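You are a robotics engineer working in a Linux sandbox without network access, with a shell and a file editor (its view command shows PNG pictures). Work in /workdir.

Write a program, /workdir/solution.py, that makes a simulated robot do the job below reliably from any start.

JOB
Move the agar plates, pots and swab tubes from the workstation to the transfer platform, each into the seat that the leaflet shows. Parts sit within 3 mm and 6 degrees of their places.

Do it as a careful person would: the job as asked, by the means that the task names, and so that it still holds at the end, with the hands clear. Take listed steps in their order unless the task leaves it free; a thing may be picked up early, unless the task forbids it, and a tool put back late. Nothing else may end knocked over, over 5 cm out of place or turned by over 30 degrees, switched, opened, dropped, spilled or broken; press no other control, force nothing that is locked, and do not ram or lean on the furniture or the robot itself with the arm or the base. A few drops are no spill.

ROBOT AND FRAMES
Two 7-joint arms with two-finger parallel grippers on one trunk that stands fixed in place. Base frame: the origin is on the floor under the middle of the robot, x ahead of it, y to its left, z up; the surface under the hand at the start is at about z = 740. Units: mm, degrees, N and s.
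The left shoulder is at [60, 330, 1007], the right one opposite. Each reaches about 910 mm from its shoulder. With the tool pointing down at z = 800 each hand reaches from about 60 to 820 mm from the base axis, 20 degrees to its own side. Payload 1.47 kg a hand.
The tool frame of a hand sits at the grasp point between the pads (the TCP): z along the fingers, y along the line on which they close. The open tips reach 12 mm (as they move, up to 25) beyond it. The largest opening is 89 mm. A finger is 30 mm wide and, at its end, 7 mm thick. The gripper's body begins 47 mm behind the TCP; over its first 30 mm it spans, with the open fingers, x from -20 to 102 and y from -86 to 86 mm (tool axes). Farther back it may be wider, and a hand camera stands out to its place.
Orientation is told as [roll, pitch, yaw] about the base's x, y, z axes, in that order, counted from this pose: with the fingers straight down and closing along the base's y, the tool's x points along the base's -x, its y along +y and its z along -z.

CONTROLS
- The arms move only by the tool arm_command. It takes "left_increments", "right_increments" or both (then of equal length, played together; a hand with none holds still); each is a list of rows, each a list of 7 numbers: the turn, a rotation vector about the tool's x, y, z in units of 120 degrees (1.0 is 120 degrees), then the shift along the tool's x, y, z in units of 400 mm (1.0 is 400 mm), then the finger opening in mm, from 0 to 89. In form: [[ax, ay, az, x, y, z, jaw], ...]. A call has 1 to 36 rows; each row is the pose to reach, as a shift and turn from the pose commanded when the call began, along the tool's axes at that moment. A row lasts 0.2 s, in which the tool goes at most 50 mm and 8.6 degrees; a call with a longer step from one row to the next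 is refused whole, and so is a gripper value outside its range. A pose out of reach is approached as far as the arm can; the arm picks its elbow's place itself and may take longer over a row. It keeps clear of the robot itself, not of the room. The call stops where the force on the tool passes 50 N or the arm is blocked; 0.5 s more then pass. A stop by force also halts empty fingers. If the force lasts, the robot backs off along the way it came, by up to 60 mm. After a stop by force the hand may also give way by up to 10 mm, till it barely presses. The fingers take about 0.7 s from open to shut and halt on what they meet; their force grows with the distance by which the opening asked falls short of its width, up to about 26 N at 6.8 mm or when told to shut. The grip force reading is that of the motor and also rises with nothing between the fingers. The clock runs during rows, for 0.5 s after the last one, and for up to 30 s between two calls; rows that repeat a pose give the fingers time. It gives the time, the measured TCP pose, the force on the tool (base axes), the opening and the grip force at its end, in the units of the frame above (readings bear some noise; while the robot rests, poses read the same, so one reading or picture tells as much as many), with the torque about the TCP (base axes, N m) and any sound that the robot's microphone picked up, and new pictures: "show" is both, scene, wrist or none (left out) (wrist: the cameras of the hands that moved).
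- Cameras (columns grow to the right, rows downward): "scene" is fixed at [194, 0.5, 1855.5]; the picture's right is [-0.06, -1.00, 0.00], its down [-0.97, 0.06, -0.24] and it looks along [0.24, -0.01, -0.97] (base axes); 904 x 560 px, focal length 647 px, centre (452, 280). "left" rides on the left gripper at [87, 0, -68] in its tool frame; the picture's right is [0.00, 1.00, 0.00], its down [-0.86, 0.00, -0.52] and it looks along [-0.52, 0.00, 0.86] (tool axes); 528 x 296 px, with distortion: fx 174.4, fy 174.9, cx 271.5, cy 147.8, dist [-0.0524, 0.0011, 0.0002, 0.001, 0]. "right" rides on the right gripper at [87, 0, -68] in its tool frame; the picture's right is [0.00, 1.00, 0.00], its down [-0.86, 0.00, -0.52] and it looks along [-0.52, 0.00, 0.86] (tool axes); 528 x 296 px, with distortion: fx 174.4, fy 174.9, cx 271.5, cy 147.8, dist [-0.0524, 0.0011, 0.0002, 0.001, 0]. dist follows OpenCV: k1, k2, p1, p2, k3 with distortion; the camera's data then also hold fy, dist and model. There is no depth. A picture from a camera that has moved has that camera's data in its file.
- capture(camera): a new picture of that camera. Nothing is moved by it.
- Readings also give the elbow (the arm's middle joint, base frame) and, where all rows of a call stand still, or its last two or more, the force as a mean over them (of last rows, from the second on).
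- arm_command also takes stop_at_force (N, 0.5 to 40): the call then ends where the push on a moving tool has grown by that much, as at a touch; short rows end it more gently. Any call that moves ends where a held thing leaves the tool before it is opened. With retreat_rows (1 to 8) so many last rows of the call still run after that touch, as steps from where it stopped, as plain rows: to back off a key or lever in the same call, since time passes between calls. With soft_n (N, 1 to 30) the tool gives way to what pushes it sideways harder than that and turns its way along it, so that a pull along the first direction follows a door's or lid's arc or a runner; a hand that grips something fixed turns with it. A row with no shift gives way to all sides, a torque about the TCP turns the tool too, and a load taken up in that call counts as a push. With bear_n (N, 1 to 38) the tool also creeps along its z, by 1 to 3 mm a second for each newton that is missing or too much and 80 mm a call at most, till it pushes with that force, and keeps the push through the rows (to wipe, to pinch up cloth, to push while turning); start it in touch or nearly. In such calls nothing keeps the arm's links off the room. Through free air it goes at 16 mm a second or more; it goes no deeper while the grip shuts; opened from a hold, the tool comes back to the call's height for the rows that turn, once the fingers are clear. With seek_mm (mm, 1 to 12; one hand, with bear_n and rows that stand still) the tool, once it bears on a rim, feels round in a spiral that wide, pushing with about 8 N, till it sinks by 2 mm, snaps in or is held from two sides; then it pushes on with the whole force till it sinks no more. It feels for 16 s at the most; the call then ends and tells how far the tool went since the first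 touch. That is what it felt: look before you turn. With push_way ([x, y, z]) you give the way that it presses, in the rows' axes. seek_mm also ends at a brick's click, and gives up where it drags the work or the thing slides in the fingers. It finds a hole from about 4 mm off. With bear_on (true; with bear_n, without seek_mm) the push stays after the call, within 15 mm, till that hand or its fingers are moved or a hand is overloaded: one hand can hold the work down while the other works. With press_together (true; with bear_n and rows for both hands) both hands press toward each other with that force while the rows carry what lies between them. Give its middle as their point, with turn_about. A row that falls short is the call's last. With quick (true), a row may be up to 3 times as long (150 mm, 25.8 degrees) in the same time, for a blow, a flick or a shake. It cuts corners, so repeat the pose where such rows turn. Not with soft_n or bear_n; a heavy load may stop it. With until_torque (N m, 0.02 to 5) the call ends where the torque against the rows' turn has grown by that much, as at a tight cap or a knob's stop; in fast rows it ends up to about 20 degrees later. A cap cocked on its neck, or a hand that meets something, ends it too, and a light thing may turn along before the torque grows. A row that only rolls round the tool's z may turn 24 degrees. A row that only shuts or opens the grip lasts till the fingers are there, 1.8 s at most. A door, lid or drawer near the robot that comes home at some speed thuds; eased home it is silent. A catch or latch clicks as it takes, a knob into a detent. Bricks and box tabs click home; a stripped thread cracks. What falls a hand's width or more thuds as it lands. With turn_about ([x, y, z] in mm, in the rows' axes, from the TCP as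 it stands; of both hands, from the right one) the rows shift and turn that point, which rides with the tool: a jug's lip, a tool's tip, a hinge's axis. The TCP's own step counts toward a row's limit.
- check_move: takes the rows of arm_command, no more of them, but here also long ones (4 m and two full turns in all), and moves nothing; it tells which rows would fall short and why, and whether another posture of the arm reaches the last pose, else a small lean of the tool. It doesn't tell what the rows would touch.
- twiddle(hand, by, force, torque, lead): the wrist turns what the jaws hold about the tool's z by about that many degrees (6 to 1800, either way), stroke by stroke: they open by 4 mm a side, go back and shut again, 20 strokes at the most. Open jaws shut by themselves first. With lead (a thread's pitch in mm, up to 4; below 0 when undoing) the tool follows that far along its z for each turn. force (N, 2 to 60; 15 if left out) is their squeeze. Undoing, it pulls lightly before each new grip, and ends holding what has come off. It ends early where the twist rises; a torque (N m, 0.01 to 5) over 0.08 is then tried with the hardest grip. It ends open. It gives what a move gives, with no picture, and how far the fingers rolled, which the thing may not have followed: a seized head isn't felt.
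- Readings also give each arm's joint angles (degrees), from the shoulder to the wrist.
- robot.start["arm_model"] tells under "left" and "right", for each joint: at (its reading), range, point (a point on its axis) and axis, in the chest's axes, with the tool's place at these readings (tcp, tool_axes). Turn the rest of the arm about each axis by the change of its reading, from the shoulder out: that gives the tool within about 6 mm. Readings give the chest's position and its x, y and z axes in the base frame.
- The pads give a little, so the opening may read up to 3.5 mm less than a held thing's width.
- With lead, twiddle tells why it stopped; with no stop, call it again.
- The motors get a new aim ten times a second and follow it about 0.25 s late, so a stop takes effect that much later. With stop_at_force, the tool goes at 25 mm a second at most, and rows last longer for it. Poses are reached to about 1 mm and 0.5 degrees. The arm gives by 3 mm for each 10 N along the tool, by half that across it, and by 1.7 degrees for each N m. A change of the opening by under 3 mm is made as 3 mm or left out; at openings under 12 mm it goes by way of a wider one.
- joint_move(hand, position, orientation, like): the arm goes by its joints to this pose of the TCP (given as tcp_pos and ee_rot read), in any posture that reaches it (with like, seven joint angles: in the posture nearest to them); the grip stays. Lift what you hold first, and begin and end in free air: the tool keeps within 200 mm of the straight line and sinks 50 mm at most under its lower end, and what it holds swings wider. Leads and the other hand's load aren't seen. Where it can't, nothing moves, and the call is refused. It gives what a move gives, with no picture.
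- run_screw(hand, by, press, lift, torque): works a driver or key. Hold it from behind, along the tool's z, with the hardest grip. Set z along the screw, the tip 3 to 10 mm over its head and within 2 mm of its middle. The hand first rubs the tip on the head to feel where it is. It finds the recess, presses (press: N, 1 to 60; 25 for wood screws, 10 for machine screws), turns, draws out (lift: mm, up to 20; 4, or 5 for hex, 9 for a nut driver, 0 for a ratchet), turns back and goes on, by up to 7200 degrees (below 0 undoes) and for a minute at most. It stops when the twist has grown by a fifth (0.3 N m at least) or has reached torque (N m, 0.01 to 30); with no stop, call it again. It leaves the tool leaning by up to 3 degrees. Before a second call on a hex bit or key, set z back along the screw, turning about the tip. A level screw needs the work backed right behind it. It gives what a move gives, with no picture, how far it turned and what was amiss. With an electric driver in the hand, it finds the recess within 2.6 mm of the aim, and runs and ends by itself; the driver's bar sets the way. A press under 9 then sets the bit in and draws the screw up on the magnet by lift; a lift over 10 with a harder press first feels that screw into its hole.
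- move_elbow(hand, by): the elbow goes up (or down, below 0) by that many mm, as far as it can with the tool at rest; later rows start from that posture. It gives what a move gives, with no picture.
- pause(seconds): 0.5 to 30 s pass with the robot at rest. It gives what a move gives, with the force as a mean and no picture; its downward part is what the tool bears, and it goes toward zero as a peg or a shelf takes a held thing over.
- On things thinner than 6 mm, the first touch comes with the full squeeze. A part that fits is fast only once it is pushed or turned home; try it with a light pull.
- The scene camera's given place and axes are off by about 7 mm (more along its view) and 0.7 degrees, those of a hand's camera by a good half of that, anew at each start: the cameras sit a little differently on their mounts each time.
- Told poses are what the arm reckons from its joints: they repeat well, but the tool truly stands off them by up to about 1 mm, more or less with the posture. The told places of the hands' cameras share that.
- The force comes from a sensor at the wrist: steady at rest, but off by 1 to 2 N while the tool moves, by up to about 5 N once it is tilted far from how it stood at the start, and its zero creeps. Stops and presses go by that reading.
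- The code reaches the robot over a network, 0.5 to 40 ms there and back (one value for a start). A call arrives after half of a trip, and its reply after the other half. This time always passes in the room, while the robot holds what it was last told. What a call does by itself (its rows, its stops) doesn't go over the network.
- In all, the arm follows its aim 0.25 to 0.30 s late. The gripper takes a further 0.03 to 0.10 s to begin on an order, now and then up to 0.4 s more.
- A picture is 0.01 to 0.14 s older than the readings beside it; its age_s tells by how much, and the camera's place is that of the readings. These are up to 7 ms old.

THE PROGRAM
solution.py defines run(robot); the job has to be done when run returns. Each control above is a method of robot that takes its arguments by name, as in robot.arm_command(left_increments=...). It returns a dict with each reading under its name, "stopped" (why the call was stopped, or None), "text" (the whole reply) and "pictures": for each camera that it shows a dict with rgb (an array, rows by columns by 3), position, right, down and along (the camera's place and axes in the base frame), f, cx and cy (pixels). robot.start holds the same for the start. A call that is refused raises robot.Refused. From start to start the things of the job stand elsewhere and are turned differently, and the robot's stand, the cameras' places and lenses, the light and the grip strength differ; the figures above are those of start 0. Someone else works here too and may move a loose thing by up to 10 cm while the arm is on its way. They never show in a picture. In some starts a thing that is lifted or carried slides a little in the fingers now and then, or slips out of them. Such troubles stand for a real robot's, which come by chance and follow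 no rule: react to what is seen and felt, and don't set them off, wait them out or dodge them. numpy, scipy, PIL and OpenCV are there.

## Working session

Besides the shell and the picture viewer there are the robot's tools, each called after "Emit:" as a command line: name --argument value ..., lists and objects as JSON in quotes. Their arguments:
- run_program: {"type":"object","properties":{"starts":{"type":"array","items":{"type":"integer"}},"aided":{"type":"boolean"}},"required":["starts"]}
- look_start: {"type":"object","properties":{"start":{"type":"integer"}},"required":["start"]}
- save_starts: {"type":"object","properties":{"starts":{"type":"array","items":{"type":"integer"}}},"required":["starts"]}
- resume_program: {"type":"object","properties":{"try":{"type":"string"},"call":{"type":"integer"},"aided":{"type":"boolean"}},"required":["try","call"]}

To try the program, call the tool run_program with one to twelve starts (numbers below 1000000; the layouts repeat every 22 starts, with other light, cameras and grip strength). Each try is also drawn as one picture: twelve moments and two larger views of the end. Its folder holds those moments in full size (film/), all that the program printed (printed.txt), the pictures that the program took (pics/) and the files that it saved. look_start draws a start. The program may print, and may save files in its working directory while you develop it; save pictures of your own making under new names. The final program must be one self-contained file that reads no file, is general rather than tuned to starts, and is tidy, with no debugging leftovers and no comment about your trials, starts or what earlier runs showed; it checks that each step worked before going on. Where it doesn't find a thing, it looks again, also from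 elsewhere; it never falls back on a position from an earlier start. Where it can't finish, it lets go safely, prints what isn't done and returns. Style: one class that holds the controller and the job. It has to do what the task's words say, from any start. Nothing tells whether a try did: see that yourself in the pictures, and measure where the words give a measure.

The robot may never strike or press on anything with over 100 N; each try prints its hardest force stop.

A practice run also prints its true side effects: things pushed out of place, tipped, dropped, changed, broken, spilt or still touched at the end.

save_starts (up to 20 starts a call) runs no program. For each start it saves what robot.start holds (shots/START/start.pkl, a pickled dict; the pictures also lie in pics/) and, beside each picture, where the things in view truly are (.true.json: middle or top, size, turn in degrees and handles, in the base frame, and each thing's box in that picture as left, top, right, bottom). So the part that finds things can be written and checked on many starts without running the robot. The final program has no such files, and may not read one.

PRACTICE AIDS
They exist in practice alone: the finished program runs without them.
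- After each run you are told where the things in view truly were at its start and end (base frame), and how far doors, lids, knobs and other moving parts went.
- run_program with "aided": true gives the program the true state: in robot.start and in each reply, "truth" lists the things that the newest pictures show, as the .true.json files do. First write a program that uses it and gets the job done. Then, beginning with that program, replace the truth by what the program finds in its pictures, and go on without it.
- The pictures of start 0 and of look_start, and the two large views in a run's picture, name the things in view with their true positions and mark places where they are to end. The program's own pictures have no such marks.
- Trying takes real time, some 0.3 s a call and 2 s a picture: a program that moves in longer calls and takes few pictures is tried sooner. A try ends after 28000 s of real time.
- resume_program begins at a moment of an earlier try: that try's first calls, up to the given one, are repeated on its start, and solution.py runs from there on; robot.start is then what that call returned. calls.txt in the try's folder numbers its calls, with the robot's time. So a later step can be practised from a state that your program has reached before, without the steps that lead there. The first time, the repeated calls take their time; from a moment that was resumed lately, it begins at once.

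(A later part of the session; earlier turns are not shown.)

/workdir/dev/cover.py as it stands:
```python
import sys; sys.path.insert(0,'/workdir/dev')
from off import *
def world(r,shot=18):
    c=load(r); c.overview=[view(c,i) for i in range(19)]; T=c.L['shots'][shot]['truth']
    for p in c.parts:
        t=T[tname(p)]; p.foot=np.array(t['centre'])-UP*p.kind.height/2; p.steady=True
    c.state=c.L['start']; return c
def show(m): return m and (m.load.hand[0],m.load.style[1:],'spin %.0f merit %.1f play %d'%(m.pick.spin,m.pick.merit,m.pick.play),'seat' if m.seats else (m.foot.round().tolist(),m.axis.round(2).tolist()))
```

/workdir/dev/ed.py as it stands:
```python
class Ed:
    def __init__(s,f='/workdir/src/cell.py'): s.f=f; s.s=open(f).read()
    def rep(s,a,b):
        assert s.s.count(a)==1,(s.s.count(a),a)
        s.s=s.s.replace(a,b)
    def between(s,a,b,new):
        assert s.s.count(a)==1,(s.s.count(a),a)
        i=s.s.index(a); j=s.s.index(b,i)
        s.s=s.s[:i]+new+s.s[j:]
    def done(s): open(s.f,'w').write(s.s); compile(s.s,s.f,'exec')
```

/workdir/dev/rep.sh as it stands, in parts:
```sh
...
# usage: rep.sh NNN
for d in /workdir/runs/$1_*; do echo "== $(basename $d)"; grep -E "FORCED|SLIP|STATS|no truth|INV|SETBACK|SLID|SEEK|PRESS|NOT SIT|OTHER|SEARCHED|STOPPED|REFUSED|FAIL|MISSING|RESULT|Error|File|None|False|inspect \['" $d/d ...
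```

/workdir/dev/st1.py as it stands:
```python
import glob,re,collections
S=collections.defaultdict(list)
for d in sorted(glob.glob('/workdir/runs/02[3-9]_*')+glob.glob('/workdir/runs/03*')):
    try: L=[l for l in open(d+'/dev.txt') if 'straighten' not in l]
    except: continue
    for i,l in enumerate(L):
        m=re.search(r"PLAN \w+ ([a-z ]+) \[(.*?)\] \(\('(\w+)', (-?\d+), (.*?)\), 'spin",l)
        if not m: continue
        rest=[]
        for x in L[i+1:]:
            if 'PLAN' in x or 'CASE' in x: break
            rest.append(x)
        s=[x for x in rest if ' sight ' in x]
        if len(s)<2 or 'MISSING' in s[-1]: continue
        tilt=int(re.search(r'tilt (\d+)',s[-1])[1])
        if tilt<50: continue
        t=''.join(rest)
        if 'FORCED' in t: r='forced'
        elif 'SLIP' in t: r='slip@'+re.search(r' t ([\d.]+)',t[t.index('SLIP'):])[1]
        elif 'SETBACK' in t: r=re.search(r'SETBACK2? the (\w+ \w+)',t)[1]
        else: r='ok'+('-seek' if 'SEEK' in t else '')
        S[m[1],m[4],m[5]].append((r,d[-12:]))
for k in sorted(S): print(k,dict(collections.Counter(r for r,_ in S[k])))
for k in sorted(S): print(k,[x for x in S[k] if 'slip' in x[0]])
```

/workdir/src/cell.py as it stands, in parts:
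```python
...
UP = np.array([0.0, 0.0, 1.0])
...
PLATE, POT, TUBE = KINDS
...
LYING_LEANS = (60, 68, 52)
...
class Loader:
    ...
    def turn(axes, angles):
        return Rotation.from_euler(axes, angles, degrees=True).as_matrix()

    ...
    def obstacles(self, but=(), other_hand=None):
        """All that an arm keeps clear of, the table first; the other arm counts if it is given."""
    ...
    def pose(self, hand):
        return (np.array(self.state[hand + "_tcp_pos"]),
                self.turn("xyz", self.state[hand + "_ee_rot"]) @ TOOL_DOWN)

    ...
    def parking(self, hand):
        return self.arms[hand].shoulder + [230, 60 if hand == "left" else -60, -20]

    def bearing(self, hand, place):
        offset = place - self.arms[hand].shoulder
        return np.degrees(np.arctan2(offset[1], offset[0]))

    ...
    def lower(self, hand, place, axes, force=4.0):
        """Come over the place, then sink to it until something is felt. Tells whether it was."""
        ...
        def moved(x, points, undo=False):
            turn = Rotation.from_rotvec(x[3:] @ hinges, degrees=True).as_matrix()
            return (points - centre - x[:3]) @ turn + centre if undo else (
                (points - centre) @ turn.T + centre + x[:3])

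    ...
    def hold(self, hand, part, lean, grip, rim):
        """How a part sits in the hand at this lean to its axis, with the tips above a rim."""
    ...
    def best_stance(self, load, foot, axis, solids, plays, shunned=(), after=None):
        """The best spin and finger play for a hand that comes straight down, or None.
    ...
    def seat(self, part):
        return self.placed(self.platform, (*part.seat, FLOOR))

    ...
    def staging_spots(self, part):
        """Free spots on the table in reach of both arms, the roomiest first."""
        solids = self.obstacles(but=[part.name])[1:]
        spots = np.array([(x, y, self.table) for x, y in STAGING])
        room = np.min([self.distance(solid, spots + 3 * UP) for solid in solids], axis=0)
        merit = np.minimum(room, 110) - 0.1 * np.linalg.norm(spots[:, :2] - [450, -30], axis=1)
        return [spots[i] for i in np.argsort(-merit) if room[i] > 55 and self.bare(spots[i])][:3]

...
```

```bash
cd /workdir; for f in runs/02[3-8]*/dev.txt; do grep -B1 -A0 -E "STOPPED.*left the tool" $f | grep -B1 STOPPED | sed 's/ cpu[0-9]*//; s/arm_command stopped//; s/the commanded.*//' | cut -c1-150 | awk -v f=$(basename $(dirname $f)) '/STOPPED/{print f, prev, "||", $0} {prev=$0}' ; done | sed 's/err \[[^]]*\]//; s/the held thing left the tool;//; s/ \+/ /g' | cut -c1-200 | grep -v SETBACK | head -60
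```

```text
024_start75 [326 473s] sight 50 green pot: tilt 0/0 steady n5 || [330 478s] STOPPED in row 5 (right hand): 
025_start83 [117 180s] sight 20 purple agar plate: [ 377.7 -107.2 747.8] tilt 0 || [121 185s] STOPPED in row 2 (right hand): 
025_start86 [221 339s] sight 35 brown agar plate: [324.4 -85.8 747.8] tilt 0 || [225 345s] STOPPED in row 5 (right hand): 
025_start86 [271 407s] sight 45 blue pot: [416.3 130.7 775.3] tilt 0 || [276 413s] STOPPED in row 6 (right hand): 
025_start86 [406 600s] sight 64 green swab tube: [727.9 50.2 788.3] tilt 0 || [411 607s] STOPPED in row 11 (right hand): 
025_start86 [442 657s] sight 70 green swab tube: [ 386.5 -152.3 746.7] tilt 89 || [453 674s] STOPPED joint_move stopped (left hand): 
025_start87 [265 410s] sight 42 orange pot: [910.4 97.6 774.9] tilt 0 || [273 421s] STOPPED in row 1 (left hand): 
025_start87 [424 630s] sight 63 orange pot: [378.3 -89.9 760.4] tilt 90 || [433 640s] STOPPED in row 1 (right hand): 
026_start90 [112 162s] sight 20 purple agar plate: tilt 0/0 steady n5 || [118 172s] STOPPED in row 6 (left hand): 
027_start101 [367 573s] sight 52 green pot: tilt 0/0 steady n5 || [372 582s] STOPPED in row 8 (left hand): 
027_start101 [435 694s] straighten right [ 25. 15. 15. 127. 6. 34. 48.] [ 38. 15. 1. 127. 13. 34. 44.] t 1.3 [ 0. -0. -0.] LOADED || [438 697s] STOPPED in row 4 (right hand): 
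027_start94 [161 325s] sight 25 purple agar plate: tilt 0/0 steady n0 || [167 336s] STOPPED in row 5 (right hand): 
028_start103 [193 284s] sight 34 blue pot: tilt 0/0 steady n5 || [198 292s] STOPPED in row 7 (right hand): 
028_start103 [231 334s] sight 40 blue pot: tilt 86/86 steady n4 || [243 347s] STOPPED in row 4 (right hand): 
028_start103 [374 529s] sight 60 green swab tube: tilt 0/0 steady n5 || [380 539s] STOPPED in row 5 (right hand): 
028_start103 [464 649s] sight 73 black swab tube: tilt 0/0 steady n5 || [469 656s] STOPPED in row 12 (right hand): 
028_start95 [268 390s] sight 39 orange pot: tilt 0/0 steady n5 || [277 403s] STOPPED in row 1 (right hand): 
028_start95 [337 477s] sight 46 orange pot: tilt 86/86 steady n5 || [343 485s] STOPPED in row 1 (right hand): 
028_start95 [430 594s] sight 55 orange pot: tilt 0/0 steady n0 || [435 600s] STOPPED in row 5 (right hand): 
028_start95 [487 670s] sight 62 orange pot: tilt 86/86 steady n5 || [497 682s] STOPPED in row 1 (right hand): 
028_start95 [1314 1846s] sight 177 pink swab tube: tilt 90/89 steady n0 || [1317 1850s] STOPPED in row 3 (right hand): 
028_start95 [1371 1919s] sight 184 pink swab tube: tilt 89/89 steady n5 || [1374 1923s] STOPPED in row 3 (right hand): 
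028_start98 [407 654s] sight 66 pink swab tube: tilt 89/89 steady n5 || [411 660s] STOPPED in row 4 (left hand): 
028_start98 [468 740s] sight 76 pink swab tube: tilt 90/89 steady n0 || [471 744s] STOPPED in row 3 (right hand): 
028_start98 [614 936s] sight 95 pink swab tube: tilt 90/89 steady n0 || [620 945s] STOPPED in row 3 (right hand): 
028_start98 [1054 1530s] sight 158 pink swab tube: tilt 89/89 steady n5 || [1058 1536s] STOPPED in row 6 (right hand): 
028_start98 [1163 1674s] sight 174 pink swab tube: tilt 89/89 steady n5 || [1172 1685s] STOPPED in row 2 (right hand): 
028_start99 [114 169s] sight 20 purple agar plate: tilt 0/0 steady n5 || [120 178s] STOPPED in row 5 (left hand): 
028_start99 [302 439s] sight 51 orange pot: tilt 0/0 steady n5 || [306 444s] STOPPED in row 6 (left hand): 
028_start99 [401 575s] sight 67 green swab tube: tilt 0/0 steady n5 || [408 585s] STOPPED in row 4 (right hand): 
```

```bash
cd /workdir; grep -H calib runs/028_*/dev.txt | sed 's/ cpu[0-9]*//; s/runs.//' | cut -c1-150; grep -E "PLAN|SLIP|SEARCHED" runs/028_start98/dev.txt | sed 's/ cpu[0-9]*//; s/merit.*//; s/swab tube//' | awk '{n=substr($1,2)+0; if(n>350&&n<680 || n>1040&&n<1070) print}' | cut -c1-130
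```

```text
028_start103/dev.txt:[28 32s] calib right 5 True [ 556.4 -234.8  739.5    0.2] [-1.15  1.56 -4.4  -0.27 -0.12 -0.18] 0.88
028_start103/dev.txt:[82 99s] calib left 5 True [ 556.4 -234.8  739.5    0.2] [ -2.53  -1.06 -11.68   0.39   0.06   0.19] 0.87
028_start92/dev.txt:[28 28s] calib right 5 True [ 556.5 -234.   739.6    0.1] [ 1.13 -1.82  7.75  0.02  0.37 -0.37] 0.89
028_start92/dev.txt:[74 86s] calib left 5 True [ 556.5 -234.   739.6    0.1] [ 1.34  3.52  4.01  0.47 -0.04 -0.36] 0.88
028_start95/dev.txt:[28 31s] calib right 5 True [ 556.1 -184.2  740.     0.3] [ 0.68  2.16 -3.52 -0.13  0.58 -0.3 ] 0.89
028_start95/dev.txt:[81 98s] calib left 5 True [ 556.1 -184.2  740.     0.3] [ 3.15 -1.06 -6.31 -0.25  0.15  0.14] 0.87
028_start96/dev.txt:[34 46s] calib right 5 True [ 557.3 -135.2  739.5    0.1] [ 1.01  0.76 -0.63  0.05  0.15  0.01] 0.9
028_start96/dev.txt:[86 111s] calib left 5 True [ 557.3 -135.2  739.5    0.1] [ 0.31  1.56  4.69  0.04  0.22 -0.32] 0.89
028_start98/dev.txt:[29 32s] calib right 5 True [ 606.8 -234.3  740.2    0.1] [1.1  0.88 4.43 0.1  0.04 0.04] 0.9
028_start98/dev.txt:[81 99s] calib left 5 True [ 606.8 -234.3  740.2    0.1] [-0.59 -0.07 -7.32 -0.27  0.21  0.05] 0.86
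028_start99/dev.txt:[28 31s] calib right 5 True [ 607.7 -283.9  740.1    0.1] [ 3.79 -1.7  -5.65 -0.25 -0.3  -0.15] 0.89
028_start99/dev.txt:[80 95s] calib left 5 True [ 607.7 -283.9  740.1    0.1] [ 3.06  2.53  2.13  0.11 -0.15  0.45] 0.84
[398 638s]   SEARCHED 64 pink : err [-1.   1.2  0.2] tilt 89/89 steady n5 [629.0, 74.0, 753.0]
[398 638s] PLAN pink  [590.  56. 752.] (('left', 90, (76, 15)), 'spin 207 
[411 661s] SLIP pink  from [657.  89. 774.] at [572.  45. 809.] t 2.6 stopped in row 4
[440 694s]   SEARCHED 71 pink : err [-1.1  0.9  0.2] tilt 89/89 steady n5 [601.0, 56.0, 753.0]
[440 694s] PLAN pink  [568.  28. 752.] (('right', 90, (76, 15)), 'spin 222 
[461 732s] PLAN pink  [390. -71. 748.] (('right', 52, (76, 15)), 'spin 283 
[471 745s] SLIP pink  from [371.  10. 772.] at [372.  10. 808.] t 1.2 stopped in row 3
[509 791s]   SEARCHED 81 pink : err [-0.7  1.1  0.2] tilt 89/89 steady n5 [382.0, -28.0, 747.0]
[509 791s] PLAN pink  [391. -68. 746.] (('right', 52, (76, 15)), 'spin 283 
[545 840s] PLAN pink  [ 694. -289.  792.] (('right', 0, (76, 15)), 'spin 70 
[587 895s]   SEARCHED 90 pink : err [-0.3  1.2  0.2] tilt 89/89 steady n4 [421.0, -168.0, 747.0]
[587 895s] PLAN pink  [ 442. -130.  746.] (('right', 90, (76, 15)), 'spin 60 
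[606 926s] PLAN pink  [389. -70. 748.] (('right', 52, (76, 15)), 'spin 283 
[620 946s] SLIP pink  from [370.  11. 772.] at [436. -13. 977.] t 5.7 stopped in row 3
[647 977s]   SEARCHED 100 pink : err [-0.  -0.1  0.2] tilt 89/89 steady n5 [420.0, -111.0, 747.0]
[647 977s] PLAN pink  [416. -69. 746.] (('right', 52, (76, 15)), 'spin 96 
[674 1015s] PLAN pink  [ 694. -289.  792.] (('right', 0, (76, 15)), 'spin 70 
[1046 1515s]   SEARCHED 156 pink : err [-0.9 -0.3  0.2] tilt 89/89 steady n5 [509.0, -303.0, 747.0]
[1046 1515s] PLAN pink  [ 468. -318.  746.] (('right', 90, (42, 13)), 'spin 201 
[1058 1538s] SLIP pink  from [ 506. -305.  769.] at [ 453. -176.  806.] t 3.1 stopped in row 6
```

```bash
cd /workdir/dev; cat > /tmp/e.py <<'EOF'
from ed import Ed
e=Ed()
e.rep('''        """Take the part. Tells whether it was taken, which it is not if things have moved."""
''','''        """Take the part. Tells whether it was taken, which it is not if things have moved.

        For a lying tube the fingertips go down until they all but touch what it lies on.
        """
''')
e.rep('''        for height in (36, 0):
''','''        for height in (36, -1.5 if part.kind is TUBE and part.axis[2] < 0.7 else 0):
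''')
e.rep('''            if self.lower(hand, place + height * UP, axes):
''','''            if self.lower(hand, place + height * UP, axes) and self.pose(hand)[0][2] > place[2]:
''')
e.rep('''"""Poses of the part lying on these spots from which the seating arm can stand it up."""''','''"""Other poses of the part, lying on these spots, from which it can be stood up."""''')
e.rep('''            lain = Record(kind=kind, foot=foot, axis=axis)
            for lean in LYING_LEANS:''','''            lain = Record(kind=kind, foot=foot, axis=axis)
            for lean in LYING_LEANS if np.linalg.norm(foot - part.foot) > 20 else ():''')
e.done()
EOF
PYTHONPATH=. python /tmp/e.py; cat > t35.py <<'EOF'
from cover import *
for r in ('028_start95','028_start98','028_start92'):
    c=world('/workdir/runs/'+r)
    for p in c.parts[:9]: p.foot=c.seat(p); p.seated=True
    p=c.parts[9]; so=c.obstacles([p.name],c.parking('left')); print(r,c.platform.round())
    for spot in c.staging_spots(p)[:2]:
        for swing in (60,80,100,120,140,-60,-80,-100,-120,-140):
            axis=c.turn('yz',[90,c.bearing('right',spot)+swing])@UP; foot=spot+7.5*UP-axis*42.5; lain=Record(kind=TUBE,foot=foot,axis=axis)
            print(spot,swing,[(lean,bool(c.best_stance(l,foot,axis,so,(9,))),bool(c.best_stance(l,c.seat(p),UP,so,(8,)))) for lean in (68,60,56,52) for l in [c.hold('right',lain,lean,TUBE.grips[0],6)]])
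        break
EOF
python t35.py | sed 's/True/1/g; s/False/0/g'
```

```text
028_start95 [ 556. -184.  740.    0.]
[380.         -30.         740.04433647] 60 [(68, 1, 0), (60, 1, 0), (56, 1, 0), (52, 1, 1)]
[380.         -30.         740.04433647] 80 [(68, 1, 0), (60, 1, 0), (56, 1, 0), (52, 1, 1)]
[380.         -30.         740.04433647] 100 [(68, 1, 0), (60, 1, 0), (56, 1, 0), (52, 1, 1)]
[380.         -30.         740.04433647] 120 [(68, 1, 0), (60, 1, 0), (56, 1, 0), (52, 1, 1)]
[380.         -30.         740.04433647] 140 [(68, 1, 0), (60, 0, 0), (56, 0, 0), (52, 0, 1)]
[380.         -30.         740.04433647] -60 [(68, 0, 0), (60, 0, 0), (56, 0, 0), (52, 0, 1)]
[380.         -30.         740.04433647] -80 [(68, 0, 0), (60, 0, 0), (56, 0, 0), (52, 0, 1)]
[380.         -30.         740.04433647] -100 [(68, 1, 0), (60, 1, 0), (56, 1, 0), (52, 1, 1)]
[380.         -30.         740.04433647] -120 [(68, 1, 0), (60, 1, 0), (56, 1, 0), (52, 1, 1)]
[380.         -30.         740.04433647] -140 [(68, 1, 0), (60, 0, 0), (56, 0, 0), (52, 0, 1)]
028_start98 [ 607. -234.  740.    0.]
[380.         -30.         740.23282443] 60 [(68, 1, 0), (60, 1, 0), (56, 1, 0), (52, 1, 1)]
[380.         -30.         740.23282443] 80 [(68, 1, 0), (60, 1, 0), (56, 1, 0), (52, 1, 1)]
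[380.         -30.         740.23282443] 100 [(68, 1, 0), (60, 1, 0), (56, 1, 0), (52, 1, 1)]
[380.         -30.         740.23282443] 120 [(68, 1, 0), (60, 1, 0), (56, 1, 0), (52, 1, 1)]
[380.         -30.         740.23282443] 140 [(68, 1, 0), (60, 0, 0), (56, 0, 0), (52, 0, 1)]
[380.         -30.         740.23282443] -60 [(68, 1, 0), (60, 1, 0), (56, 0, 0), (52, 0, 1)]
[380.         -30.         740.23282443] -80 [(68, 1, 0), (60, 1, 0), (56, 1, 0), (52, 1, 1)]
[380.         -30.         740.23282443] -100 [(68, 1, 0), (60, 1, 0), (56, 1, 0), (52, 1, 1)]
[380.         -30.         740.23282443] -120 [(68, 1, 0), (60, 1, 0), (56, 1, 0), (52, 1, 1)]
[380.         -30.         740.23282443] -140 [(68, 1, 0), (60, 0, 0), (56, 0, 0), (52, 0, 1)]
028_start92 [ 556. -234.  740.    0.]
[380.         -90.         739.64789673] 60 [(68, 1, 0), (60, 1, 0), (56, 1, 0), (52, 1, 1)]
[380.         -90.         739.64789673] 80 [(68, 1, 0), (60, 1, 0), (56, 1, 0), (52, 1, 1)]
[380.         -90.         739.64789673] 100 [(68, 1, 0), (60, 1, 0), (56, 1, 0), (52, 1, 1)]
[380.         -90.         739.64789673] 120 [(68, 1, 0), (60, 1, 0), (56, 1, 0), (52, 1, 1)]
[380.         -90.         739.64789673] 140 [(68, 0, 0), (60, 0, 0), (56, 0, 0), (52, 0, 1)]
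[380.         -90.         739.64789673] -60 [(68, 0, 0), (60, 0, 0), (56, 0, 0), (52, 0, 1)]
[380.         -90.         739.64789673] -80 [(68, 1, 0), (60, 0, 0), (56, 0, 0), (52, 0, 1)]
[380.         -90.         739.64789673] -100 [(68, 1, 0), (60, 1, 0), (56, 1, 0), (52, 1, 1)]
[380.         -90.         739.64789673] -120 [(68, 1, 0), (60, 1, 0), (56, 1, 0), (52, 1, 1)]
[380.         -90.         739.64789673] -140 [(68, 0, 0), (60, 0, 0), (56, 0, 0), (52, 0, 1)]
```

Emit:
run_program --starts '[95,98,104,105,106,107]' --aided true

```text
start 95: the program ran to its end; ended at 2279 s after 1601 calls; force stops 0; side effects: none; picture: runs/029_start95/film.png
truly, at the start (base frame, mm): brown agar plate middle [618.0, 65.0, 754.0], turned -94.0 degrees; red agar plate middle [883.0, 203.0, 748.0], turned 146.0 degrees; yellow agar plate middle [583.0, 162.0, 754.0], turned -61.0 degrees; purple agar plate middle [333.0, 232.0, 748.0], turned -51.0 degrees; green-capped pot middle [500.0, 347.0, 775.0], turned -144.0 degrees; orange-capped pot middle [647.0, 248.0, 781.0], turned 171.0 degrees; blue-capped pot middle [669.0, 149.0, 781.0], turned -21.0 degrees; pink-capped swab tube middle [729.0, 55.0, 788.0], turned -90.0 degrees; black-capped swab tube middle [729.0, 145.0, 788.0], turned -90.0 degrees; green-capped swab tube middle [729.0, 100.0, 788.0], turned -90.0 degrees
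truly, at the end (base frame, mm): brown agar plate middle [556.0, -68.0, 800.0], turned -104.0 degrees; red agar plate middle [557.0, -145.0, 800.0], turned 13.0 degrees; yellow agar plate middle [557.0, -223.0, 800.0], turned -71.0 degrees; purple agar plate middle [557.0, -301.0, 800.0], turned -132.0 degrees; green-capped pot middle [644.0, -58.0, 827.0], turned -155.0 degrees; orange-capped pot middle [644.0, -121.0, 827.0], turned 8.0 degrees; blue-capped pot middle [644.0, -184.0, 827.0], turned -52.0 degrees; pink-capped swab tube middle [644.0, -239.0, 834.0], turned -79.0 degrees; black-capped swab tube middle [644.0, -279.0, 834.0], turned -35.0 degrees; green-capped swab tube middle [644.0, -319.0, 834.0], turned 112.0 degrees; leaflet middle [862.0, -206.0, 873.0], turned -85.0 degrees; pen pot middle [909.0, -540.0, 789.0], turned -70.0 degrees

start 98: the program ran to its end; ended at 2407 s after 1603 calls; force stops 0; side effects: tp pot blue on the floor; tp swab pink on the floor; picture: runs/029_start98/film.png
truly, at the start (base frame, mm): brown agar plate middle [413.0, -154.0, 748.0], turned 113.0 degrees; red agar plate middle [649.0, 335.0, 748.0], turned 41.0 degrees; yellow agar plate middle [514.0, 253.0, 751.0], turned -63.0 degrees; purple agar plate middle [464.0, -36.0, 748.0], turned 0.0 degrees; green-capped pot middle [606.0, 157.0, 781.0], turned 130.0 degrees; orange-capped pot middle [751.0, -161.0, 775.0], turned 78.0 degrees; blue-capped pot middle [671.0, 36.0, 781.0], turned -137.0 degrees; pink-capped swab tube middle [779.0, 5.0, 788.0], turned -90.0 degrees; black-capped swab tube middle [779.0, 95.0, 788.0], turned -90.0 degrees; green-capped swab tube middle [779.0, 50.0, 788.0], turned -90.0 degrees
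truly, at the end (base frame, mm): brown agar plate middle [606.0, -118.0, 800.0], turned 114.0 degrees; red agar plate middle [607.0, -196.0, 800.0], turned -28.0 degrees; yellow agar plate middle [607.0, -273.0, 800.0], turned -137.0 degrees; purple agar plate middle [607.0, -352.0, 800.0], turned -31.0 degrees; green-capped pot middle [694.0, -108.0, 827.0], turned 140.0 degrees; orange-capped pot middle [694.0, -172.0, 827.0], turned 80.0 degrees; black-capped swab tube middle [694.0, -330.0, 834.0], turned 125.0 degrees; green-capped swab tube middle [694.0, -369.0, 834.0], turned -120.0 degrees; leaflet middle [920.0, -206.0, 873.0], turned -93.0 degrees; pen pot middle [959.0, -590.0, 789.0], turned -70.0 degrees

start 104: the program ran to its end; ended at 2129 s after 1502 calls; force stops 0; side effects: none; picture: runs/029_start104/film.png
truly, at the start (base frame, mm): brown agar plate middle [546.0, 100.0, 754.0], turned 102.0 degrees; red agar plate middle [537.0, 220.0, 754.0], turned -87.0 degrees; yellow agar plate middle [326.0, 88.0, 748.0], turned -16.0 degrees; purple agar plate middle [638.0, 207.0, 754.0], turned 71.0 degrees; green-capped pot middle [644.0, 97.0, 781.0], turned 76.0 degrees; orange-capped pot middle [699.0, -24.0, 775.0], turned -168.0 degrees; blue-capped pot middle [646.0, 352.0, 775.0], turned 73.0 degrees; pink-capped swab tube middle [729.0, 55.0, 788.0], turned -90.0 degrees; black-capped swab tube middle [729.0, 145.0, 788.0], turned -90.0 degrees; green-capped swab tube middle [729.0, 100.0, 788.0], turned -90.0 degrees
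truly, at the end (base frame, mm): brown agar plate middle [557.0, -68.0, 800.0], turned 37.0 degrees; red agar plate middle [557.0, -146.0, 800.0], turned -105.0 degrees; yellow agar plate middle [557.0, -225.0, 800.0], turned -56.0 degrees; purple agar plate middle [557.0, -303.0, 800.0], turned 10.0 degrees; green-capped pot middle [644.0, -59.0, 827.0], turned 88.0 degrees; orange-capped pot middle [644.0, -122.0, 827.0], turned -144.0 degrees; blue-capped pot middle [644.0, -184.0, 827.0], turned -7.0 degrees; pink-capped swab tube middle [570.0, -181.0, 804.0], turned 93.0 degrees; black-capped swab tube middle [644.0, -280.0, 834.0], turned -93.0 degrees; green-capped swab tube middle [644.0, -319.0, 834.0], turned -110.0 degrees; leaflet middle [865.0, -196.0, 873.0], turned -94.0 degrees; pen pot middle [909.0, -540.0, 789.0], turned -70.0 degrees

start 105: the program ran to its end; ended at 2744 s after 1580 calls; force stops 0; side effects: none; picture: runs/029_start105/film.png
truly, at the start (base frame, mm): brown agar plate middle [494.0, 157.0, 754.0], turned -116.0 degrees; red agar plate middle [782.0, 315.0, 748.0], turned -44.0 degrees; yellow agar plate middle [444.0, 294.0, 748.0], turned -58.0 degrees; purple agar plate middle [377.0, -106.0, 748.0], turned -28.0 degrees; green-capped pot middle [630.0, 136.0, 781.0], turned 136.0 degrees; orange-capped pot middle [796.0, -1.0, 775.0], turned -139.0 degrees; blue-capped pot middle [635.0, 30.0, 781.0], turned -125.0 degrees; pink-capped swab tube middle [729.0, 5.0, 788.0], turned -90.0 degrees; black-capped swab tube middle [729.0, 95.0, 788.0], turned -90.0 degrees; green-capped swab tube middle [729.0, 50.0, 788.0], turned -90.0 degrees
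truly, at the end (base frame, mm): brown agar plate middle [556.0, -117.0, 800.0], turned -135.0 degrees; red agar plate middle [557.0, -195.0, 800.0], turned -131.0 degrees; yellow agar plate middle [557.0, -273.0, 800.0], turned 155.0 degrees; purple agar plate middle [556.0, -351.0, 800.0], turned -69.0 degrees; green-capped pot middle [644.0, -108.0, 827.0], turned 146.0 degrees; orange-capped pot middle [644.0, -171.0, 827.0], turned -109.0 degrees; blue-capped pot middle [644.0, -234.0, 827.0], turned -145.0 degrees; pink-capped swab tube middle [644.0, -289.0, 834.0], turned -37.0 degrees; green-capped swab tube middle [645.0, -370.0, 834.0], turned -124.0 degrees; leaflet middle [846.0, -270.0, 873.0], turned -100.0 degrees; pen pot middle [909.0, -590.0, 789.0], turned -70.0 degrees

start 106: the program ran to its end; ended at 2431 s after 1563 calls; force stops 0; side effects: tp swab pink on the floor; picture: runs/029_start106/film.png
truly, at the start (base frame, mm): brown agar plate middle [646.0, 150.0, 754.0], turned 22.0 degrees; red agar plate middle [360.0, 233.0, 748.0], turned -118.0 degrees; yellow agar plate middle [527.0, 137.0, 754.0], turned 99.0 degrees; purple agar plate middle [738.0, 329.0, 754.0], turned -35.0 degrees; green-capped pot middle [596.0, 50.0, 779.0], turned -36.0 degrees; orange-capped pot middle [904.0, 202.0, 775.0], turned 40.0 degrees; blue-capped pot middle [423.0, 38.0, 775.0], turned 131.0 degrees; pink-capped swab tube middle [729.0, 105.0, 788.0], turned -90.0 degrees; black-capped swab tube middle [729.0, 195.0, 788.0], turned -90.0 degrees; green-capped swab tube middle [729.0, 150.0, 788.0], turned -90.0 degrees; leaflet middle [830.0, -183.0, 873.0], turned -83.0 degrees
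truly, at the end (base frame, mm): brown agar plate middle [556.0, -17.0, 800.0], turned 11.0 degrees; red agar plate middle [556.0, -96.0, 800.0], turned -139.0 degrees; yellow agar plate middle [557.0, -173.0, 800.0], turned 69.0 degrees; purple agar plate middle [558.0, -251.0, 800.0], turned -125.0 degrees; green-capped pot middle [644.0, -8.0, 827.0], turned -17.0 degrees; orange-capped pot middle [644.0, -71.0, 827.0], turned -80.0 degrees; blue-capped pot middle [644.0, -134.0, 827.0], turned 111.0 degrees; black-capped swab tube middle [645.0, -229.0, 834.0], turned 36.0 degrees; green-capped swab tube middle [644.0, -269.0, 834.0], turned -158.0 degrees; leaflet middle [830.0, -183.0, 873.0], turned -83.0 degrees; pen pot middle [909.0, -490.0, 789.0], turned -70.0 degrees

start 107: the program ran to its end; ended at 2203 s after 1560 calls; force stops 0; side effects: none; picture: runs/029_start107/film.png
truly, at the start (base frame, mm): brown agar plate middle [651.0, 162.0, 754.0], turned 95.0 degrees; red agar plate middle [321.0, 69.0, 748.0], turned -130.0 degrees; yellow agar plate middle [549.0, 404.0, 748.0], turned -116.0 degrees; purple agar plate middle [525.0, 264.0, 754.0], turned -27.0 degrees; green-capped pot middle [913.0, 166.0, 775.0], turned 34.0 degrees; orange-capped pot middle [788.0, 416.0, 775.0], turned -118.0 degrees; blue-capped pot middle [404.0, 278.0, 775.0], turned -156.0 degrees; pink-capped swab tube middle [729.0, 105.0, 788.0], turned -90.0 degrees; black-capped swab tube middle [729.0, 195.0, 788.0], turned -90.0 degrees; green-capped swab tube middle [729.0, 150.0, 788.0], turned -90.0 degrees
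truly, at the end (base frame, mm): brown agar plate middle [556.0, -17.0, 800.0], turned 85.0 degrees; red agar plate middle [556.0, -96.0, 800.0], turned -160.0 degrees; yellow agar plate middle [558.0, -174.0, 800.0], turned 165.0 degrees; purple agar plate middle [557.0, -251.0, 800.0], turned -67.0 degrees; green-capped pot middle [643.0, -9.0, 827.0], turned 74.0 degrees; orange-capped pot middle [643.0, -72.0, 827.0], turned 161.0 degrees; blue-capped pot middle [644.0, -135.0, 827.0], turned 168.0 degrees; pink-capped swab tube middle [644.0, -191.0, 834.0], turned 101.0 degrees; black-capped swab tube middle [644.0, -230.0, 834.0], turned -140.0 degrees; green-capped swab tube middle [644.0, -269.0, 834.0], turned -124.0 degrees; leaflet middle [844.0, -197.0, 873.0], turned -82.0 degrees; pen pot middle [909.0, -490.0, 789.0], turned -70.0 degrees
```

```bash
cd /workdir; for d in runs/029_*; do echo == $d $(grep -c "CASE.*OK" $d/dev.txt) ok; grep -E "LOST|SLIP|CASE s|SETBACK" $d/dev.txt | grep -v "slipped out" | sed 's/ cpu[0-9]*//; s/CASE D //; s/swab tube//; s/stopped in.*//' | cut -c1-120; done; python dev/st1.py | head -16 | grep -v "\[(" | cut -c1-200
```

```text
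== runs/029_start104 6 ok
[195 279s] SLIP brown agar plate from [545. 100. 774.] at [546. 100. 822.] t 2.5 
[196 280s] SETBACK the right hand was held up
[388 598s] SLIP pink  from [725.  52. 835.] at [431. -55. 919.] t 6.9 
[503 753s] SETBACK no way to take the pink  was found
[532 797s] SETBACK no way to take the pink  was found
[532 797s] [45, -95, 108] mv0 -> [[56, 5, 64], [-29, 2, 66]] LOST pink 73
[589 890s] SETBACK there is no room to set the black  down
[589 890s] SETBACK2 there is no room to set the black  down
[589 890s] SETBACK2 there is no room to set the black  down
[589 890s] SETBACK2 there is no room to set the black  down
[589 890s] SETBACK2 there is no room to set the black  down
[589 890s] SETBACK2 there is no room to set the black  down
[589 890s] SETBACK2 there is no room to set the black  down
[589 890s] SETBACK2 there is no room to set the black  down
[589 890s] SETBACK2 there is no room to set the black  down
[589 890s] SETBACK2 there is no room to set the black  down
[589 890s] SETBACK2 there is no room to set the black  down
[854 1245s] SETBACK there is no room to set the black  down
[854 1245s] SETBACK2 there is no room to set the black  down
[854 1245s] SETBACK2 there is no room to set the black  down
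[854 1245s] SETBACK2 there is no room to set the black  down
[854 1245s] SETBACK2 there is no room to set the black  down
[854 1245s] SETBACK2 there is no room to set the black  down
[854 1245s] SETBACK2 there is no room to set the black  down
[854 1245s] SETBACK2 there is no room to set the black  down
[854 1245s] SETBACK2 there is no room to set the black  down
[854 1245s] SETBACK2 there is no room to set the black  down
[854 1245s] SETBACK2 there is no room to set the black  down
[1015 1467s] SETBACK there is no room to set the black  down
[1015 1467s] SETBACK2 there is no room to set the black  down
[1015 1467s] SETBACK2 there is no room to set the black  down
[1015 1467s] SETBACK2 there is no room to set the black  down
[1015 1467s] SETBACK2 there is no room to set the black  down
[1015 1467s] SETBACK2 there is no room to set the black  down
[1015 1467s] SETBACK2 there is no room to set the black  down
[1015 1467s] SETBACK2 there is no room to set the black  down
[1015 1467s] SETBACK2 there is no room to set the black  down
[1015 1467s] SETBACK2 there is no room to set the black  down
[1015 1467s] SETBACK2 there is no room to set the black  down
[1056 1522s] SETBACK there is no room to set the black  down
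[1056 1522s] SETBACK2 there is no room to set the black  down
[1056 1522s] SETBACK2 there is no room to set the black  down
[1056 1522s] SETBACK2 there is no room to set the black  down
[1056 1522s] SETBACK2 there is no room to set the black  down
[1056 1522s] SETBACK2 there is no room to set the black  down
[1056 1522s] SETBACK2 there is no room to set the black  down
[1056 1522s] SETBACK2 there is no room to set the black  down
[1056 1522s] SETBACK2 there is no room to set the black  down
[1056 1522s] SETBACK2 there is no room to set the black  down
[1056 1522s] SETBACK2 there is no room to set the black  down
[1289 1829s] SETBACK there is no room to set the black  down
[1289 1829s] SETBACK2 there is no room to set the black  down
[1289 1829s] SETBACK2 there is no room to set the black  down
[1289 1829s] SETBACK2 there is no room to set the black  down
[1289 1829s] SETBACK2 there is no room to set the black  down
[1289 1829s] SETBACK2 there is no room to set the black  down
[1289 1829s] SETBACK2 there is no room to set the black  down
[1289 1829s] SETBACK2 there is no room to set the black  down
[1289 1829s] SETBACK2 there is no room to set the black  down
[1326 1881s] SETBACK there is no room to set the black  down
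[1326 1881s] SETBACK2 there is no room to set the black  down
[1326 1881s] SETBACK2 there is no room to set the black  down
[1326 1881s] SETBACK2 there is no room to set the black  down
[1326 1881s] SETBACK2 there is no room to set the black  down
[1326 1881s] SETBACK2 there is no room to set the black  down
[1326 1881s] SETBACK2 there is no room to set the black  down
[1326 1881s] SETBACK2 there is no room to set the black  down
[1326 1881s] SETBACK2 there is no room to set the black  down
[1366 1939s] SETBACK there is no room to set the black  down
[1366 1939s] SETBACK2 there is no room to set the black  down
[1366 1939s] SETBACK2 there is no room to set the black  down
[1366 1939s] SETBACK2 there is no room to set the black  down
[1366 1939s] SETBACK2 there is no room to set the black  down
[1366 1939s] SETBACK2 there is no room to set the black  down
[1366 1939s] SETBACK2 there is no room to set the black  down
[1366 1939s] SETBACK2 there is no room to set the black  down
[1366 1939s] SETBACK2 there is no room to set the black  down
[1412 2009s] SETBACK there is no room to set the black  down
[1412 2009s] SETBACK2 there is no room to set the black  down
[1412 2009s] SETBACK2 there is no room to set the black  down
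[1412 2009s] SETBACK2 there is no room to set the black  down
[1412 2009s] SETBACK2 there is no room to set the black  down
[1412 2009s] SETBACK2 there is no room to set the black  down
[1412 2009s] SETBACK2 there is no room to set the black  down
[1412 2009s] SETBACK2 there is no room to set the black  down
[1412 2009s] SETBACK2 there is no room to set the black  down
== runs/029_start105 4 ok
[126 186s] SLIP purple agar plate from [ 378. -106.  768.] at [ 465. -180.  854.] t 4.2 
[183 258s] SLIP yellow agar plate from [443. 296. 771.] at [536. 168. 892.] t 4.7 
[298 391s] SETBACK the yellow agar plate is not where it was
[503 704s] SLIP black  from [722.  93. 834.] at [ 456. -159.  919.] t 7.9 
[707 1302s] SETBACK the black  was not found
[887 1746s] SETBACK the black  was not found
[1083 2030s] SLIP pink  from [ 643. -289.  881.] at [557.  16. 991.] t 4.7 
[1084 2030s] SETBACK the right hand was held up
[1130 2096s] SETBACK there is no room to set the pink  down
[1130 2096s] SETBACK2 there is no room to set the pink  down
[1130 2096s] SETBACK2 there is no room to set the pink  down
[1130 2096s] SETBACK2 there is no room to set the pink  down
[1130 2096s] SETBACK2 there is no room to set the pink  down
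[1130 2096s] SETBACK2 there is no room to set the pink  down
[1130 2096s] SETBACK2 there is no room to set the pink  down
[1130 2096s] SETBACK2 there is no room to set the pink  down
[1130 2096s] SETBACK2 there is no room to set the pink  down
[1130 2096s] SETBACK2 there is no room to set the pink  down
[1130 2096s] SETBACK2 there is no room to set the pink  down
[1130 2096s] SETBACK2 there is no room to set the pink  down
[1130 2096s] SETBACK2 there is no room to set the pink  down
[1279 2317s] SETBACK there is no room to set the pink  down
[1279 2317s] SETBACK2 there is no room to set the pink  down
[1279 2317s] SETBACK2 there is no room to set the pink  down
[1279 2317s] SETBACK2 there is no room to set the pink  down
[1279 2317s] SETBACK2 there is no room to set the pink  down
[1279 2317s] SETBACK2 there is no room to set the pink  down
[1279 2317s] SETBACK2 there is no room to set the pink  down
[1279 2317s] SETBACK2 there is no room to set the pink  down
[1279 2317s] SETBACK2 there is no room to set the pink  down
[1279 2317s] SETBACK2 there is no room to set the pink  down
[1279 2317s] SETBACK2 there is no room to set the pink  down
[1279 2317s] SETBACK2 there is no room to set the pink  down
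[1279 2317s] SETBACK2 there is no room to set the pink  down
[1317 2376s] SETBACK there is no room to set the pink  down
[1317 2376s] SETBACK2 there is no room to set the pink  down
[1317 2376s] SETBACK2 there is no room to set the pink  down
[1317 2376s] SETBACK2 there is no room to set the pink  down
[1317 2376s] SETBACK2 there is no room to set the pink  down
[1317 2376s] SETBACK2 there is no room to set the pink  down
[1317 2376s] SETBACK2 there is no room to set the pink  down
[1317 2376s] SETBACK2 there is no room to set the pink  down
[1317 2376s] SETBACK2 there is no room to set the pink  down
[1317 2376s] SETBACK2 there is no room to set the pink  down
[1317 2376s] SETBACK2 there is no room to set the pink  down
[1317 2376s] SETBACK2 there is no room to set the pink  down
[1317 2376s] SETBACK2 there is no room to set the pink  down
[1361 2444s] SETBACK there is no room to set the pink  down
[1361 2444s] SETBACK2 there is no room to set the pink  down
[1361 2444s] SETBACK2 there is no room to set the pink  down
[1361 2444s] SETBACK2 there is no room to set the pink  down
[1361 2444s] SETBACK2 there is no room to set the pink  down
[1361 2444s] SETBACK2 there is no room to set the pink  down
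[1361 2444s] SETBACK2 there is no room to set the pink  down
[1361 2444s] SETBACK2 there is no room to set the pink  down
[1361 2444s] SETBACK2 there is no room to set the pink  down
[1361 2444s] SETBACK2 there is no room to set the pink  down
[1361 2444s] SETBACK2 there is no room to set the pink  down
[1361 2444s] SETBACK2 there is no room to set the pink  down
[1361 2444s] SETBACK2 there is no room to set the pink  down
[1412 2522s] SETBACK there is no room to set the pink  down
[1412 2522s] SETBACK2 there is no room to set the pink  down
[1412 2522s] SETBACK2 there is no room to set the pink  down
[1412 2522s] SETBACK2 there is no room to set the pink  down
[1412 2522s] SETBACK2 there is no room to set the pink  down
[1412 2522s] SETBACK2 there is no room to set the pink  down
[1412 2522s] SETBACK2 there is no room to set the pink  down
[1412 2522s] SETBACK2 there is no room to set the pink  down
[1412 2522s] SETBACK2 there is no room to set the pink  down
[1412 2522s] SETBACK2 there is no room to set the pink  down
[1412 2522s] SETBACK2 there is no room to set the pink  down
[1412 2522s] SETBACK2 there is no room to set the pink  down
[1412 2522s] SETBACK2 there is no room to set the pink  down
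== runs/029_start106 7 ok
[320 483s] SLIP green  from [721. 149. 834.] at [ 431. -216.  924.] t 10.6 
[492 721s] SETBACK there is no room to set the pink  down
[492 721s] SETBACK2 there is no room to set the pink  down
[492 721s] SETBACK2 there is no room to set the pink  down
[492 721s] SETBACK2 there is no room to set the pink  down
[492 721s] SETBACK2 there is no room to set the pink  down
[492 721s] SETBACK2 there is no room to set the pink  down
[492 721s] SETBACK2 there is no room to set the pink  down
[492 721s] SETBACK2 there is no room to set the pink  down
[492 721s] SETBACK2 there is no room to set the pink  down
[492 721s] SETBACK2 there is no room to set the pink  down
[504 746s] SETBACK there is no room to set the pink  down
[504 746s] SETBACK2 there is no room to set the pink  down
[504 746s] SETBACK2 there is no room to set the pink  down
[504 746s] SETBACK2 there is no room to set the pink  down
[504 746s] SETBACK2 there is no room to set the pink  down
[504 746s] SETBACK2 there is no room to set the pink  down
[504 746s] SETBACK2 there is no room to set the pink  down
[504 746s] SETBACK2 there is no room to set the pink  down
[504 746s] SETBACK2 there is no room to set the pink  down
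[504 746s] SETBACK2 there is no room to set the pink  down
[525 787s] SETBACK there is no room to set the pink  down
[525 787s] SETBACK2 there is no room to set the pink  down
[525 787s] SETBACK2 there is no room to set the pink  down
[525 787s] SETBACK2 there is no room to set the pink  down
[525 787s] SETBACK2 there is no room to set the pink  down
[525 787s] SETBACK2 there is no room to set the pink  down
[525 787s] SETBACK2 there is no room to set the pink  down
[525 787s] SETBACK2 there is no room to set the pink  down
[525 787s] SETBACK2 there is no room to set the pink  down
[525 787s] SETBACK2 there is no room to set the pink  down
[537 813s] SETBACK there is no room to set the pink  down
[537 813s] SETBACK2 there is no room to set the pink  down
[537 813s] SETBACK2 there is no room to set the pink  down
[537 813s] SETBACK2 there is no room to set the pink  down
[537 813s] SETBACK2 there is no room to set the pink  down
[537 813s] SETBACK2 there is no room to set the pink  down
[537 813s] SETBACK2 there is no room to set the pink  down
[537 813s] SETBACK2 there is no room to set the pink  down
[537 813s] SETBACK2 there is no room to set the pink  down
[537 813s] SETBACK2 there is no room to set the pink  down
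[744 1102s] SLIP pink  from [ 482. -168.  767.] at [373.   2. 791.] t 7.7 stopped (right h
[1293 1940s] SETBACK the pink  was not found
[1467 2292s] SETBACK the pink  was not found
[1467 2292s] [-150, 160, 96] mv0 -> None LOST pink 370
== runs/029_start107 11 ok
[670 965s] SETBACK there is no room to set the pink  down
[670 965s] SETBACK2 there is no room to set the pink  down
[670 965s] SETBACK2 there is no room to set the pink  down
[670 965s] SETBACK2 there is no room to set the pink  down
[670 965s] SETBACK2 there is no room to set the pink  down
[670 965s] SETBACK2 there is no room to set the pink  down
[670 965s] SETBACK2 there is no room to set the pink  down
[670 965s] SETBACK2 there is no room to set the pink  down
[670 965s] SETBACK2 there is no room to set the pink  down
[670 965s] SETBACK2 there is no room to set the pink  down
[670 965s] SETBACK2 there is no room to set the pink  down
[714 1041s] SETBACK there is no room to set the pink  down
[714 1041s] SETBACK2 there is no room to set the pink  down
[714 1041s] SETBACK2 there is no room to set the pink  down
[714 1041s] SETBACK2 there is no room to set the pink  down
[714 1041s] SETBACK2 there is no room to set the pink  down
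[714 1041s] SETBACK2 there is no room to set the pink  down
[714 1041s] SETBACK2 there is no room to set the pink  down
[714 1041s] SETBACK2 there is no room to set the pink  down
[714 1041s] SETBACK2 there is no room to set the pink  down
[714 1041s] SETBACK2 there is no room to set the pink  down
[714 1041s] SETBACK2 there is no room to set the pink  down
[756 1109s] SETBACK there is no room to set the pink  down
[756 1109s] SETBACK2 there is no room to set the pink  down
[756 1109s] SETBACK2 there is no room to set the pink  down
[756 1109s] SETBACK2 there is no room to set the pink  down
[756 1109s] SETBACK2 there is no room to set the pink  down
[756 1109s] SETBACK2 there is no room to set the pink  down
[756 1109s] SETBACK2 there is no room to set the pink  down
[756 1109s] SETBACK2 there is no room to set the pink  down
[756 1109s] SETBACK2 there is no room to set the pink  down
[756 1109s] SETBACK2 there is no room to set the pink  down
[756 1109s] SETBACK2 there is no room to set the pink  down
== runs/029_start95 9 ok
[279 396s] SLIP orange pot from [641. 243. 819.] at [420.   8. 894.] t 12.5 
[399 563s] SLIP green  from [723.  99. 835.] at [ 408. -314.  926.] t 8.6 
[431 608s] SETBACK there is no room to set the green  down
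[431 608s] SETBACK2 there is no room to set the green  down
[431 608s] SETBACK2 there is no room to set the green  down
[431 608s] SETBACK2 there is no room to set the green  down
[431 608s] SETBACK2 there is no room to set the green  down
[431 608s] SETBACK2 there is no room to set the green  down
[431 608s] SETBACK2 there is no room to set the green  down
[431 608s] SETBACK2 there is no room to set the green  down
[431 608s] SETBACK2 there is no room to set the green  down
[431 608s] SETBACK2 there is no room to set the green  down
[431 608s] SETBACK2 there is no room to set the green  down
[481 686s] SETBACK there is no room to set the green  down
[481 686s] SETBACK2 there is no room to set the green  down
[481 686s] SETBACK2 there is no room to set the green  down
[481 686s] SETBACK2 there is no room to set the green  down
[481 686s] SETBACK2 there is no room to set the green  down
[481 686s] SETBACK2 there is no room to set the green  down
[481 686s] SETBACK2 there is no room to set the green  down
[481 686s] SETBACK2 there is no room to set the green  down
[481 686s] SETBACK2 there is no room to set the green  down
[481 686s] SETBACK2 there is no room to set the green  down
[481 686s] SETBACK2 there is no room to set the green  down
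[699 1008s] SETBACK there is no room to set the pink  down
[699 1008s] SETBACK2 there is no room to set the pink  down
[699 1008s] SETBACK2 there is no room to set the pink  down
[699 1008s] SETBACK2 there is no room to set the pink  down
[699 1008s] SETBACK2 there is no room to set the pink  down
[699 1008s] SETBACK2 there is no room to set the pink  down
[699 1008s] SETBACK2 there is no room to set the pink  down
[699 1008s] SETBACK2 there is no room to set the pink  down
[699 1008s] SETBACK2 there is no room to set the pink  down
[699 1008s] SETBACK2 there is no room to set the pink  down
[699 1008s] SETBACK2 there is no room to set the pink  down
[917 1316s] SETBACK there is no room to set the pink  down
[917 1316s] SETBACK2 there is no room to set the pink  down
[917 1316s] SETBACK2 there is no room to set the pink  down
[917 1316s] SETBACK2 there is no room to set the pink  down
[917 1316s] SETBACK2 there is no room to set the pink  down
[917 1316s] SETBACK2 there is no room to set the pink  down
[917 1316s] SETBACK2 there is no room to set the pink  down
[917 1316s] SETBACK2 there is no room to set the pink  down
[917 1316s] SETBACK2 there is no room to set the pink  down
[917 1316s] SETBACK2 there is no room to set the pink  down
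[917 1316s] SETBACK2 there is no room to set the pink  down
[1221 1750s] SLIP pink  from [371.   9. 770.] at [425. -12. 978.] t 6.0 
[1397 1992s] SETBACK there is no room to set the pink  down
[1397 1992s] SETBACK2 there is no room to set the pink  down
[1397 1992s] SETBACK2 there is no room to set the pink  down
[1397 1992s] SETBACK2 there is no room to set the pink  down
[1397 1992s] SETBACK2 there is no room to set the pink  down
[1397 1992s] SETBACK2 there is no room to set the pink  down
[1397 1992s] SETBACK2 there is no room to set the pink  down
[1397 1992s] SETBACK2 there is no room to set the pink  down
[1397 1992s] SETBACK2 there is no room to set the pink  down
[1397 1992s] SETBACK2 there is no room to set the pink  down
[1397 1992s] SETBACK2 there is no room to set the pink  down
[1526 2173s] SETBACK there is no room to set the pink  down
[1526 2173s] SETBACK2 there is no room to set the pink  down
[1526 2173s] SETBACK2 there is no room to set the pink  down
[1526 2173s] SETBACK2 there is no room to set the pink  down
[1526 2173s] SETBACK2 there is no room to set the pink  down
[1526 2173s] SETBACK2 there is no room to set the pink  down
[1526 2173s] SETBACK2 there is no room to set the pink  down
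[1526 2173s] SETBACK2 there is no room to set the pink  down
[1526 2173s] SETBACK2 there is no room to set the pink  down
[1526 2173s] SETBACK2 there is no room to set the pink  down
[1526 2173s] SETBACK2 there is no room to set the pink  down
== runs/029_start98 2 ok
[173 251s] SLIP yellow agar plate from [416.  29. 769.] at [526. -88. 856.] t 3.8 
[281 408s] SLIP blue pot from [668.  34. 822.] at [ 476. -142.  903.] t 4.3 None
[456 629s] SETBACK the blue pot was not found
[635 859s] SETBACK the blue pot was not found
[794 1124s] SETBACK there is no room to set the pink  down
[794 1124s] SETBACK2 there is no room to set the pink  down
[794 1124s] SETBACK2 there is no room to set the pink  down
[794 1124s] SETBACK2 there is no room to set the pink  down
[794 1124s] SETBACK2 there is no room to set the pink  down
[794 1124s] SETBACK2 there is no room to set the pink  down
[794 1124s] SETBACK2 there is no room to set the pink  down
[794 1124s] SETBACK2 there is no room to set the pink  down
[794 1124s] SETBACK2 there is no room to set the pink  down
[794 1124s] SETBACK2 there is no room to set the pink  down
[794 1124s] SETBACK2 there is no room to set the pink  down
[794 1124s] SETBACK2 there is no room to set the pink  down
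[794 1124s] SETBACK2 there is no room to set the pink  down
[794 1124s] SETBACK2 there is no room to set the pink  down
[831 1176s] SETBACK there is no room to set the pink  down
[831 1176s] SETBACK2 there is no room to set the pink  down
[831 1176s] SETBACK2 there is no room to set the pink  down
[831 1176s] SETBACK2 there is no room to set the pink  down
[831 1176s] SETBACK2 there is no room to set the pink  down
[831 1176s] SETBACK2 there is no room to set the pink  down
[831 1176s] SETBACK2 there is no room to set the pink  down
[831 1176s] SETBACK2 there is no room to set the pink  down
[831 1176s] SETBACK2 there is no room to set the pink  down
[831 1176s] SETBACK2 there is no room to set the pink  down
[831 1176s] SETBACK2 there is no room to set the pink  down
[831 1176s] SETBACK2 there is no room to set the pink  down
[831 1176s] SETBACK2 there is no room to set the pink  down
[831 1176s] SETBACK2 there is no room to set the pink  down
[874 1239s] SETBACK there is no room to set the pink  down
[874 1239s] SETBACK2 there is no room to set the pink  down
[874 1239s] SETBACK2 there is no room to set the pink  down
[874 1239s] SETBACK2 there is no room to set the pink  down
[874 1239s] SETBACK2 there is no room to set the pink  down
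[874 1239s] SETBACK2 there is no room to set the pink  down
[874 1239s] SETBACK2 there is no room to set the pink  down
[874 1239s] SETBACK2 there is no room to set the pink  down
[874 1239s] SETBACK2 there is no room to set the pink  down
[874 1239s] SETBACK2 there is no room to set the pink  down
[874 1239s] SETBACK2 there is no room to set the pink  down
[874 1239s] SETBACK2 there is no room to set the pink  down
[874 1239s] SETBACK2 there is no room to set the pink  down
[874 1239s] SETBACK2 there is no room to set the pink  down
[925 1318s] SETBACK there is no room to set the pink  down
[925 1318s] SETBACK2 there is no room to set the pink  down
[925 1318s] SETBACK2 there is no room to set the pink  down
[925 1318s] SETBACK2 there is no room to set the pink  down
[925 1318s] SETBACK2 there is no room to set the pink  down
[925 1318s] SETBACK2 there is no room to set the pink  down
[925 1318s] SETBACK2 there is no room to set the pink  down
[925 1318s] SETBACK2 there is no room to set the pink  down
[925 1318s] SETBACK2 there is no room to set the pink  down
[925 1318s] SETBACK2 there is no room to set the pink  down
[925 1318s] SETBACK2 there is no room to set the pink  down
[925 1318s] SETBACK2 there is no room to set the pink  down
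[925 1318s] SETBACK2 there is no room to set the pink  down
[925 1318s] SETBACK2 there is no room to set the pink  down
[1109 1585s] SLIP pink  from [ 424. -172.  770.] at [ 560. -205.  980.] t 6.6 
[1281 1891s] SETBACK the pink  was not found
[1456 2202s] SETBACK the pink  was not found
[1456 2202s] [-64, -95, 102] mv1 -> [[-232, 0, 6], [-180, 67, 8]] LOST pink 439
[1537 2319s] SLIP black  from [399.  66. 771.] at [430.  49. 980.] t 4.9 Traceback (most recent call last):
  File "/workdir/dev/st1.py", line 20, in <module>
    elif 'SETBACK' in t: r=re.search(r'SETBACK2? the (\w+ \w+)',t)[1]
                           ~~~~~~~~~~~~~~~~~~~~~~~~~~~~~~~~~~~~~~~^^^
TypeError: 'NoneType' object is not subscriptable
```

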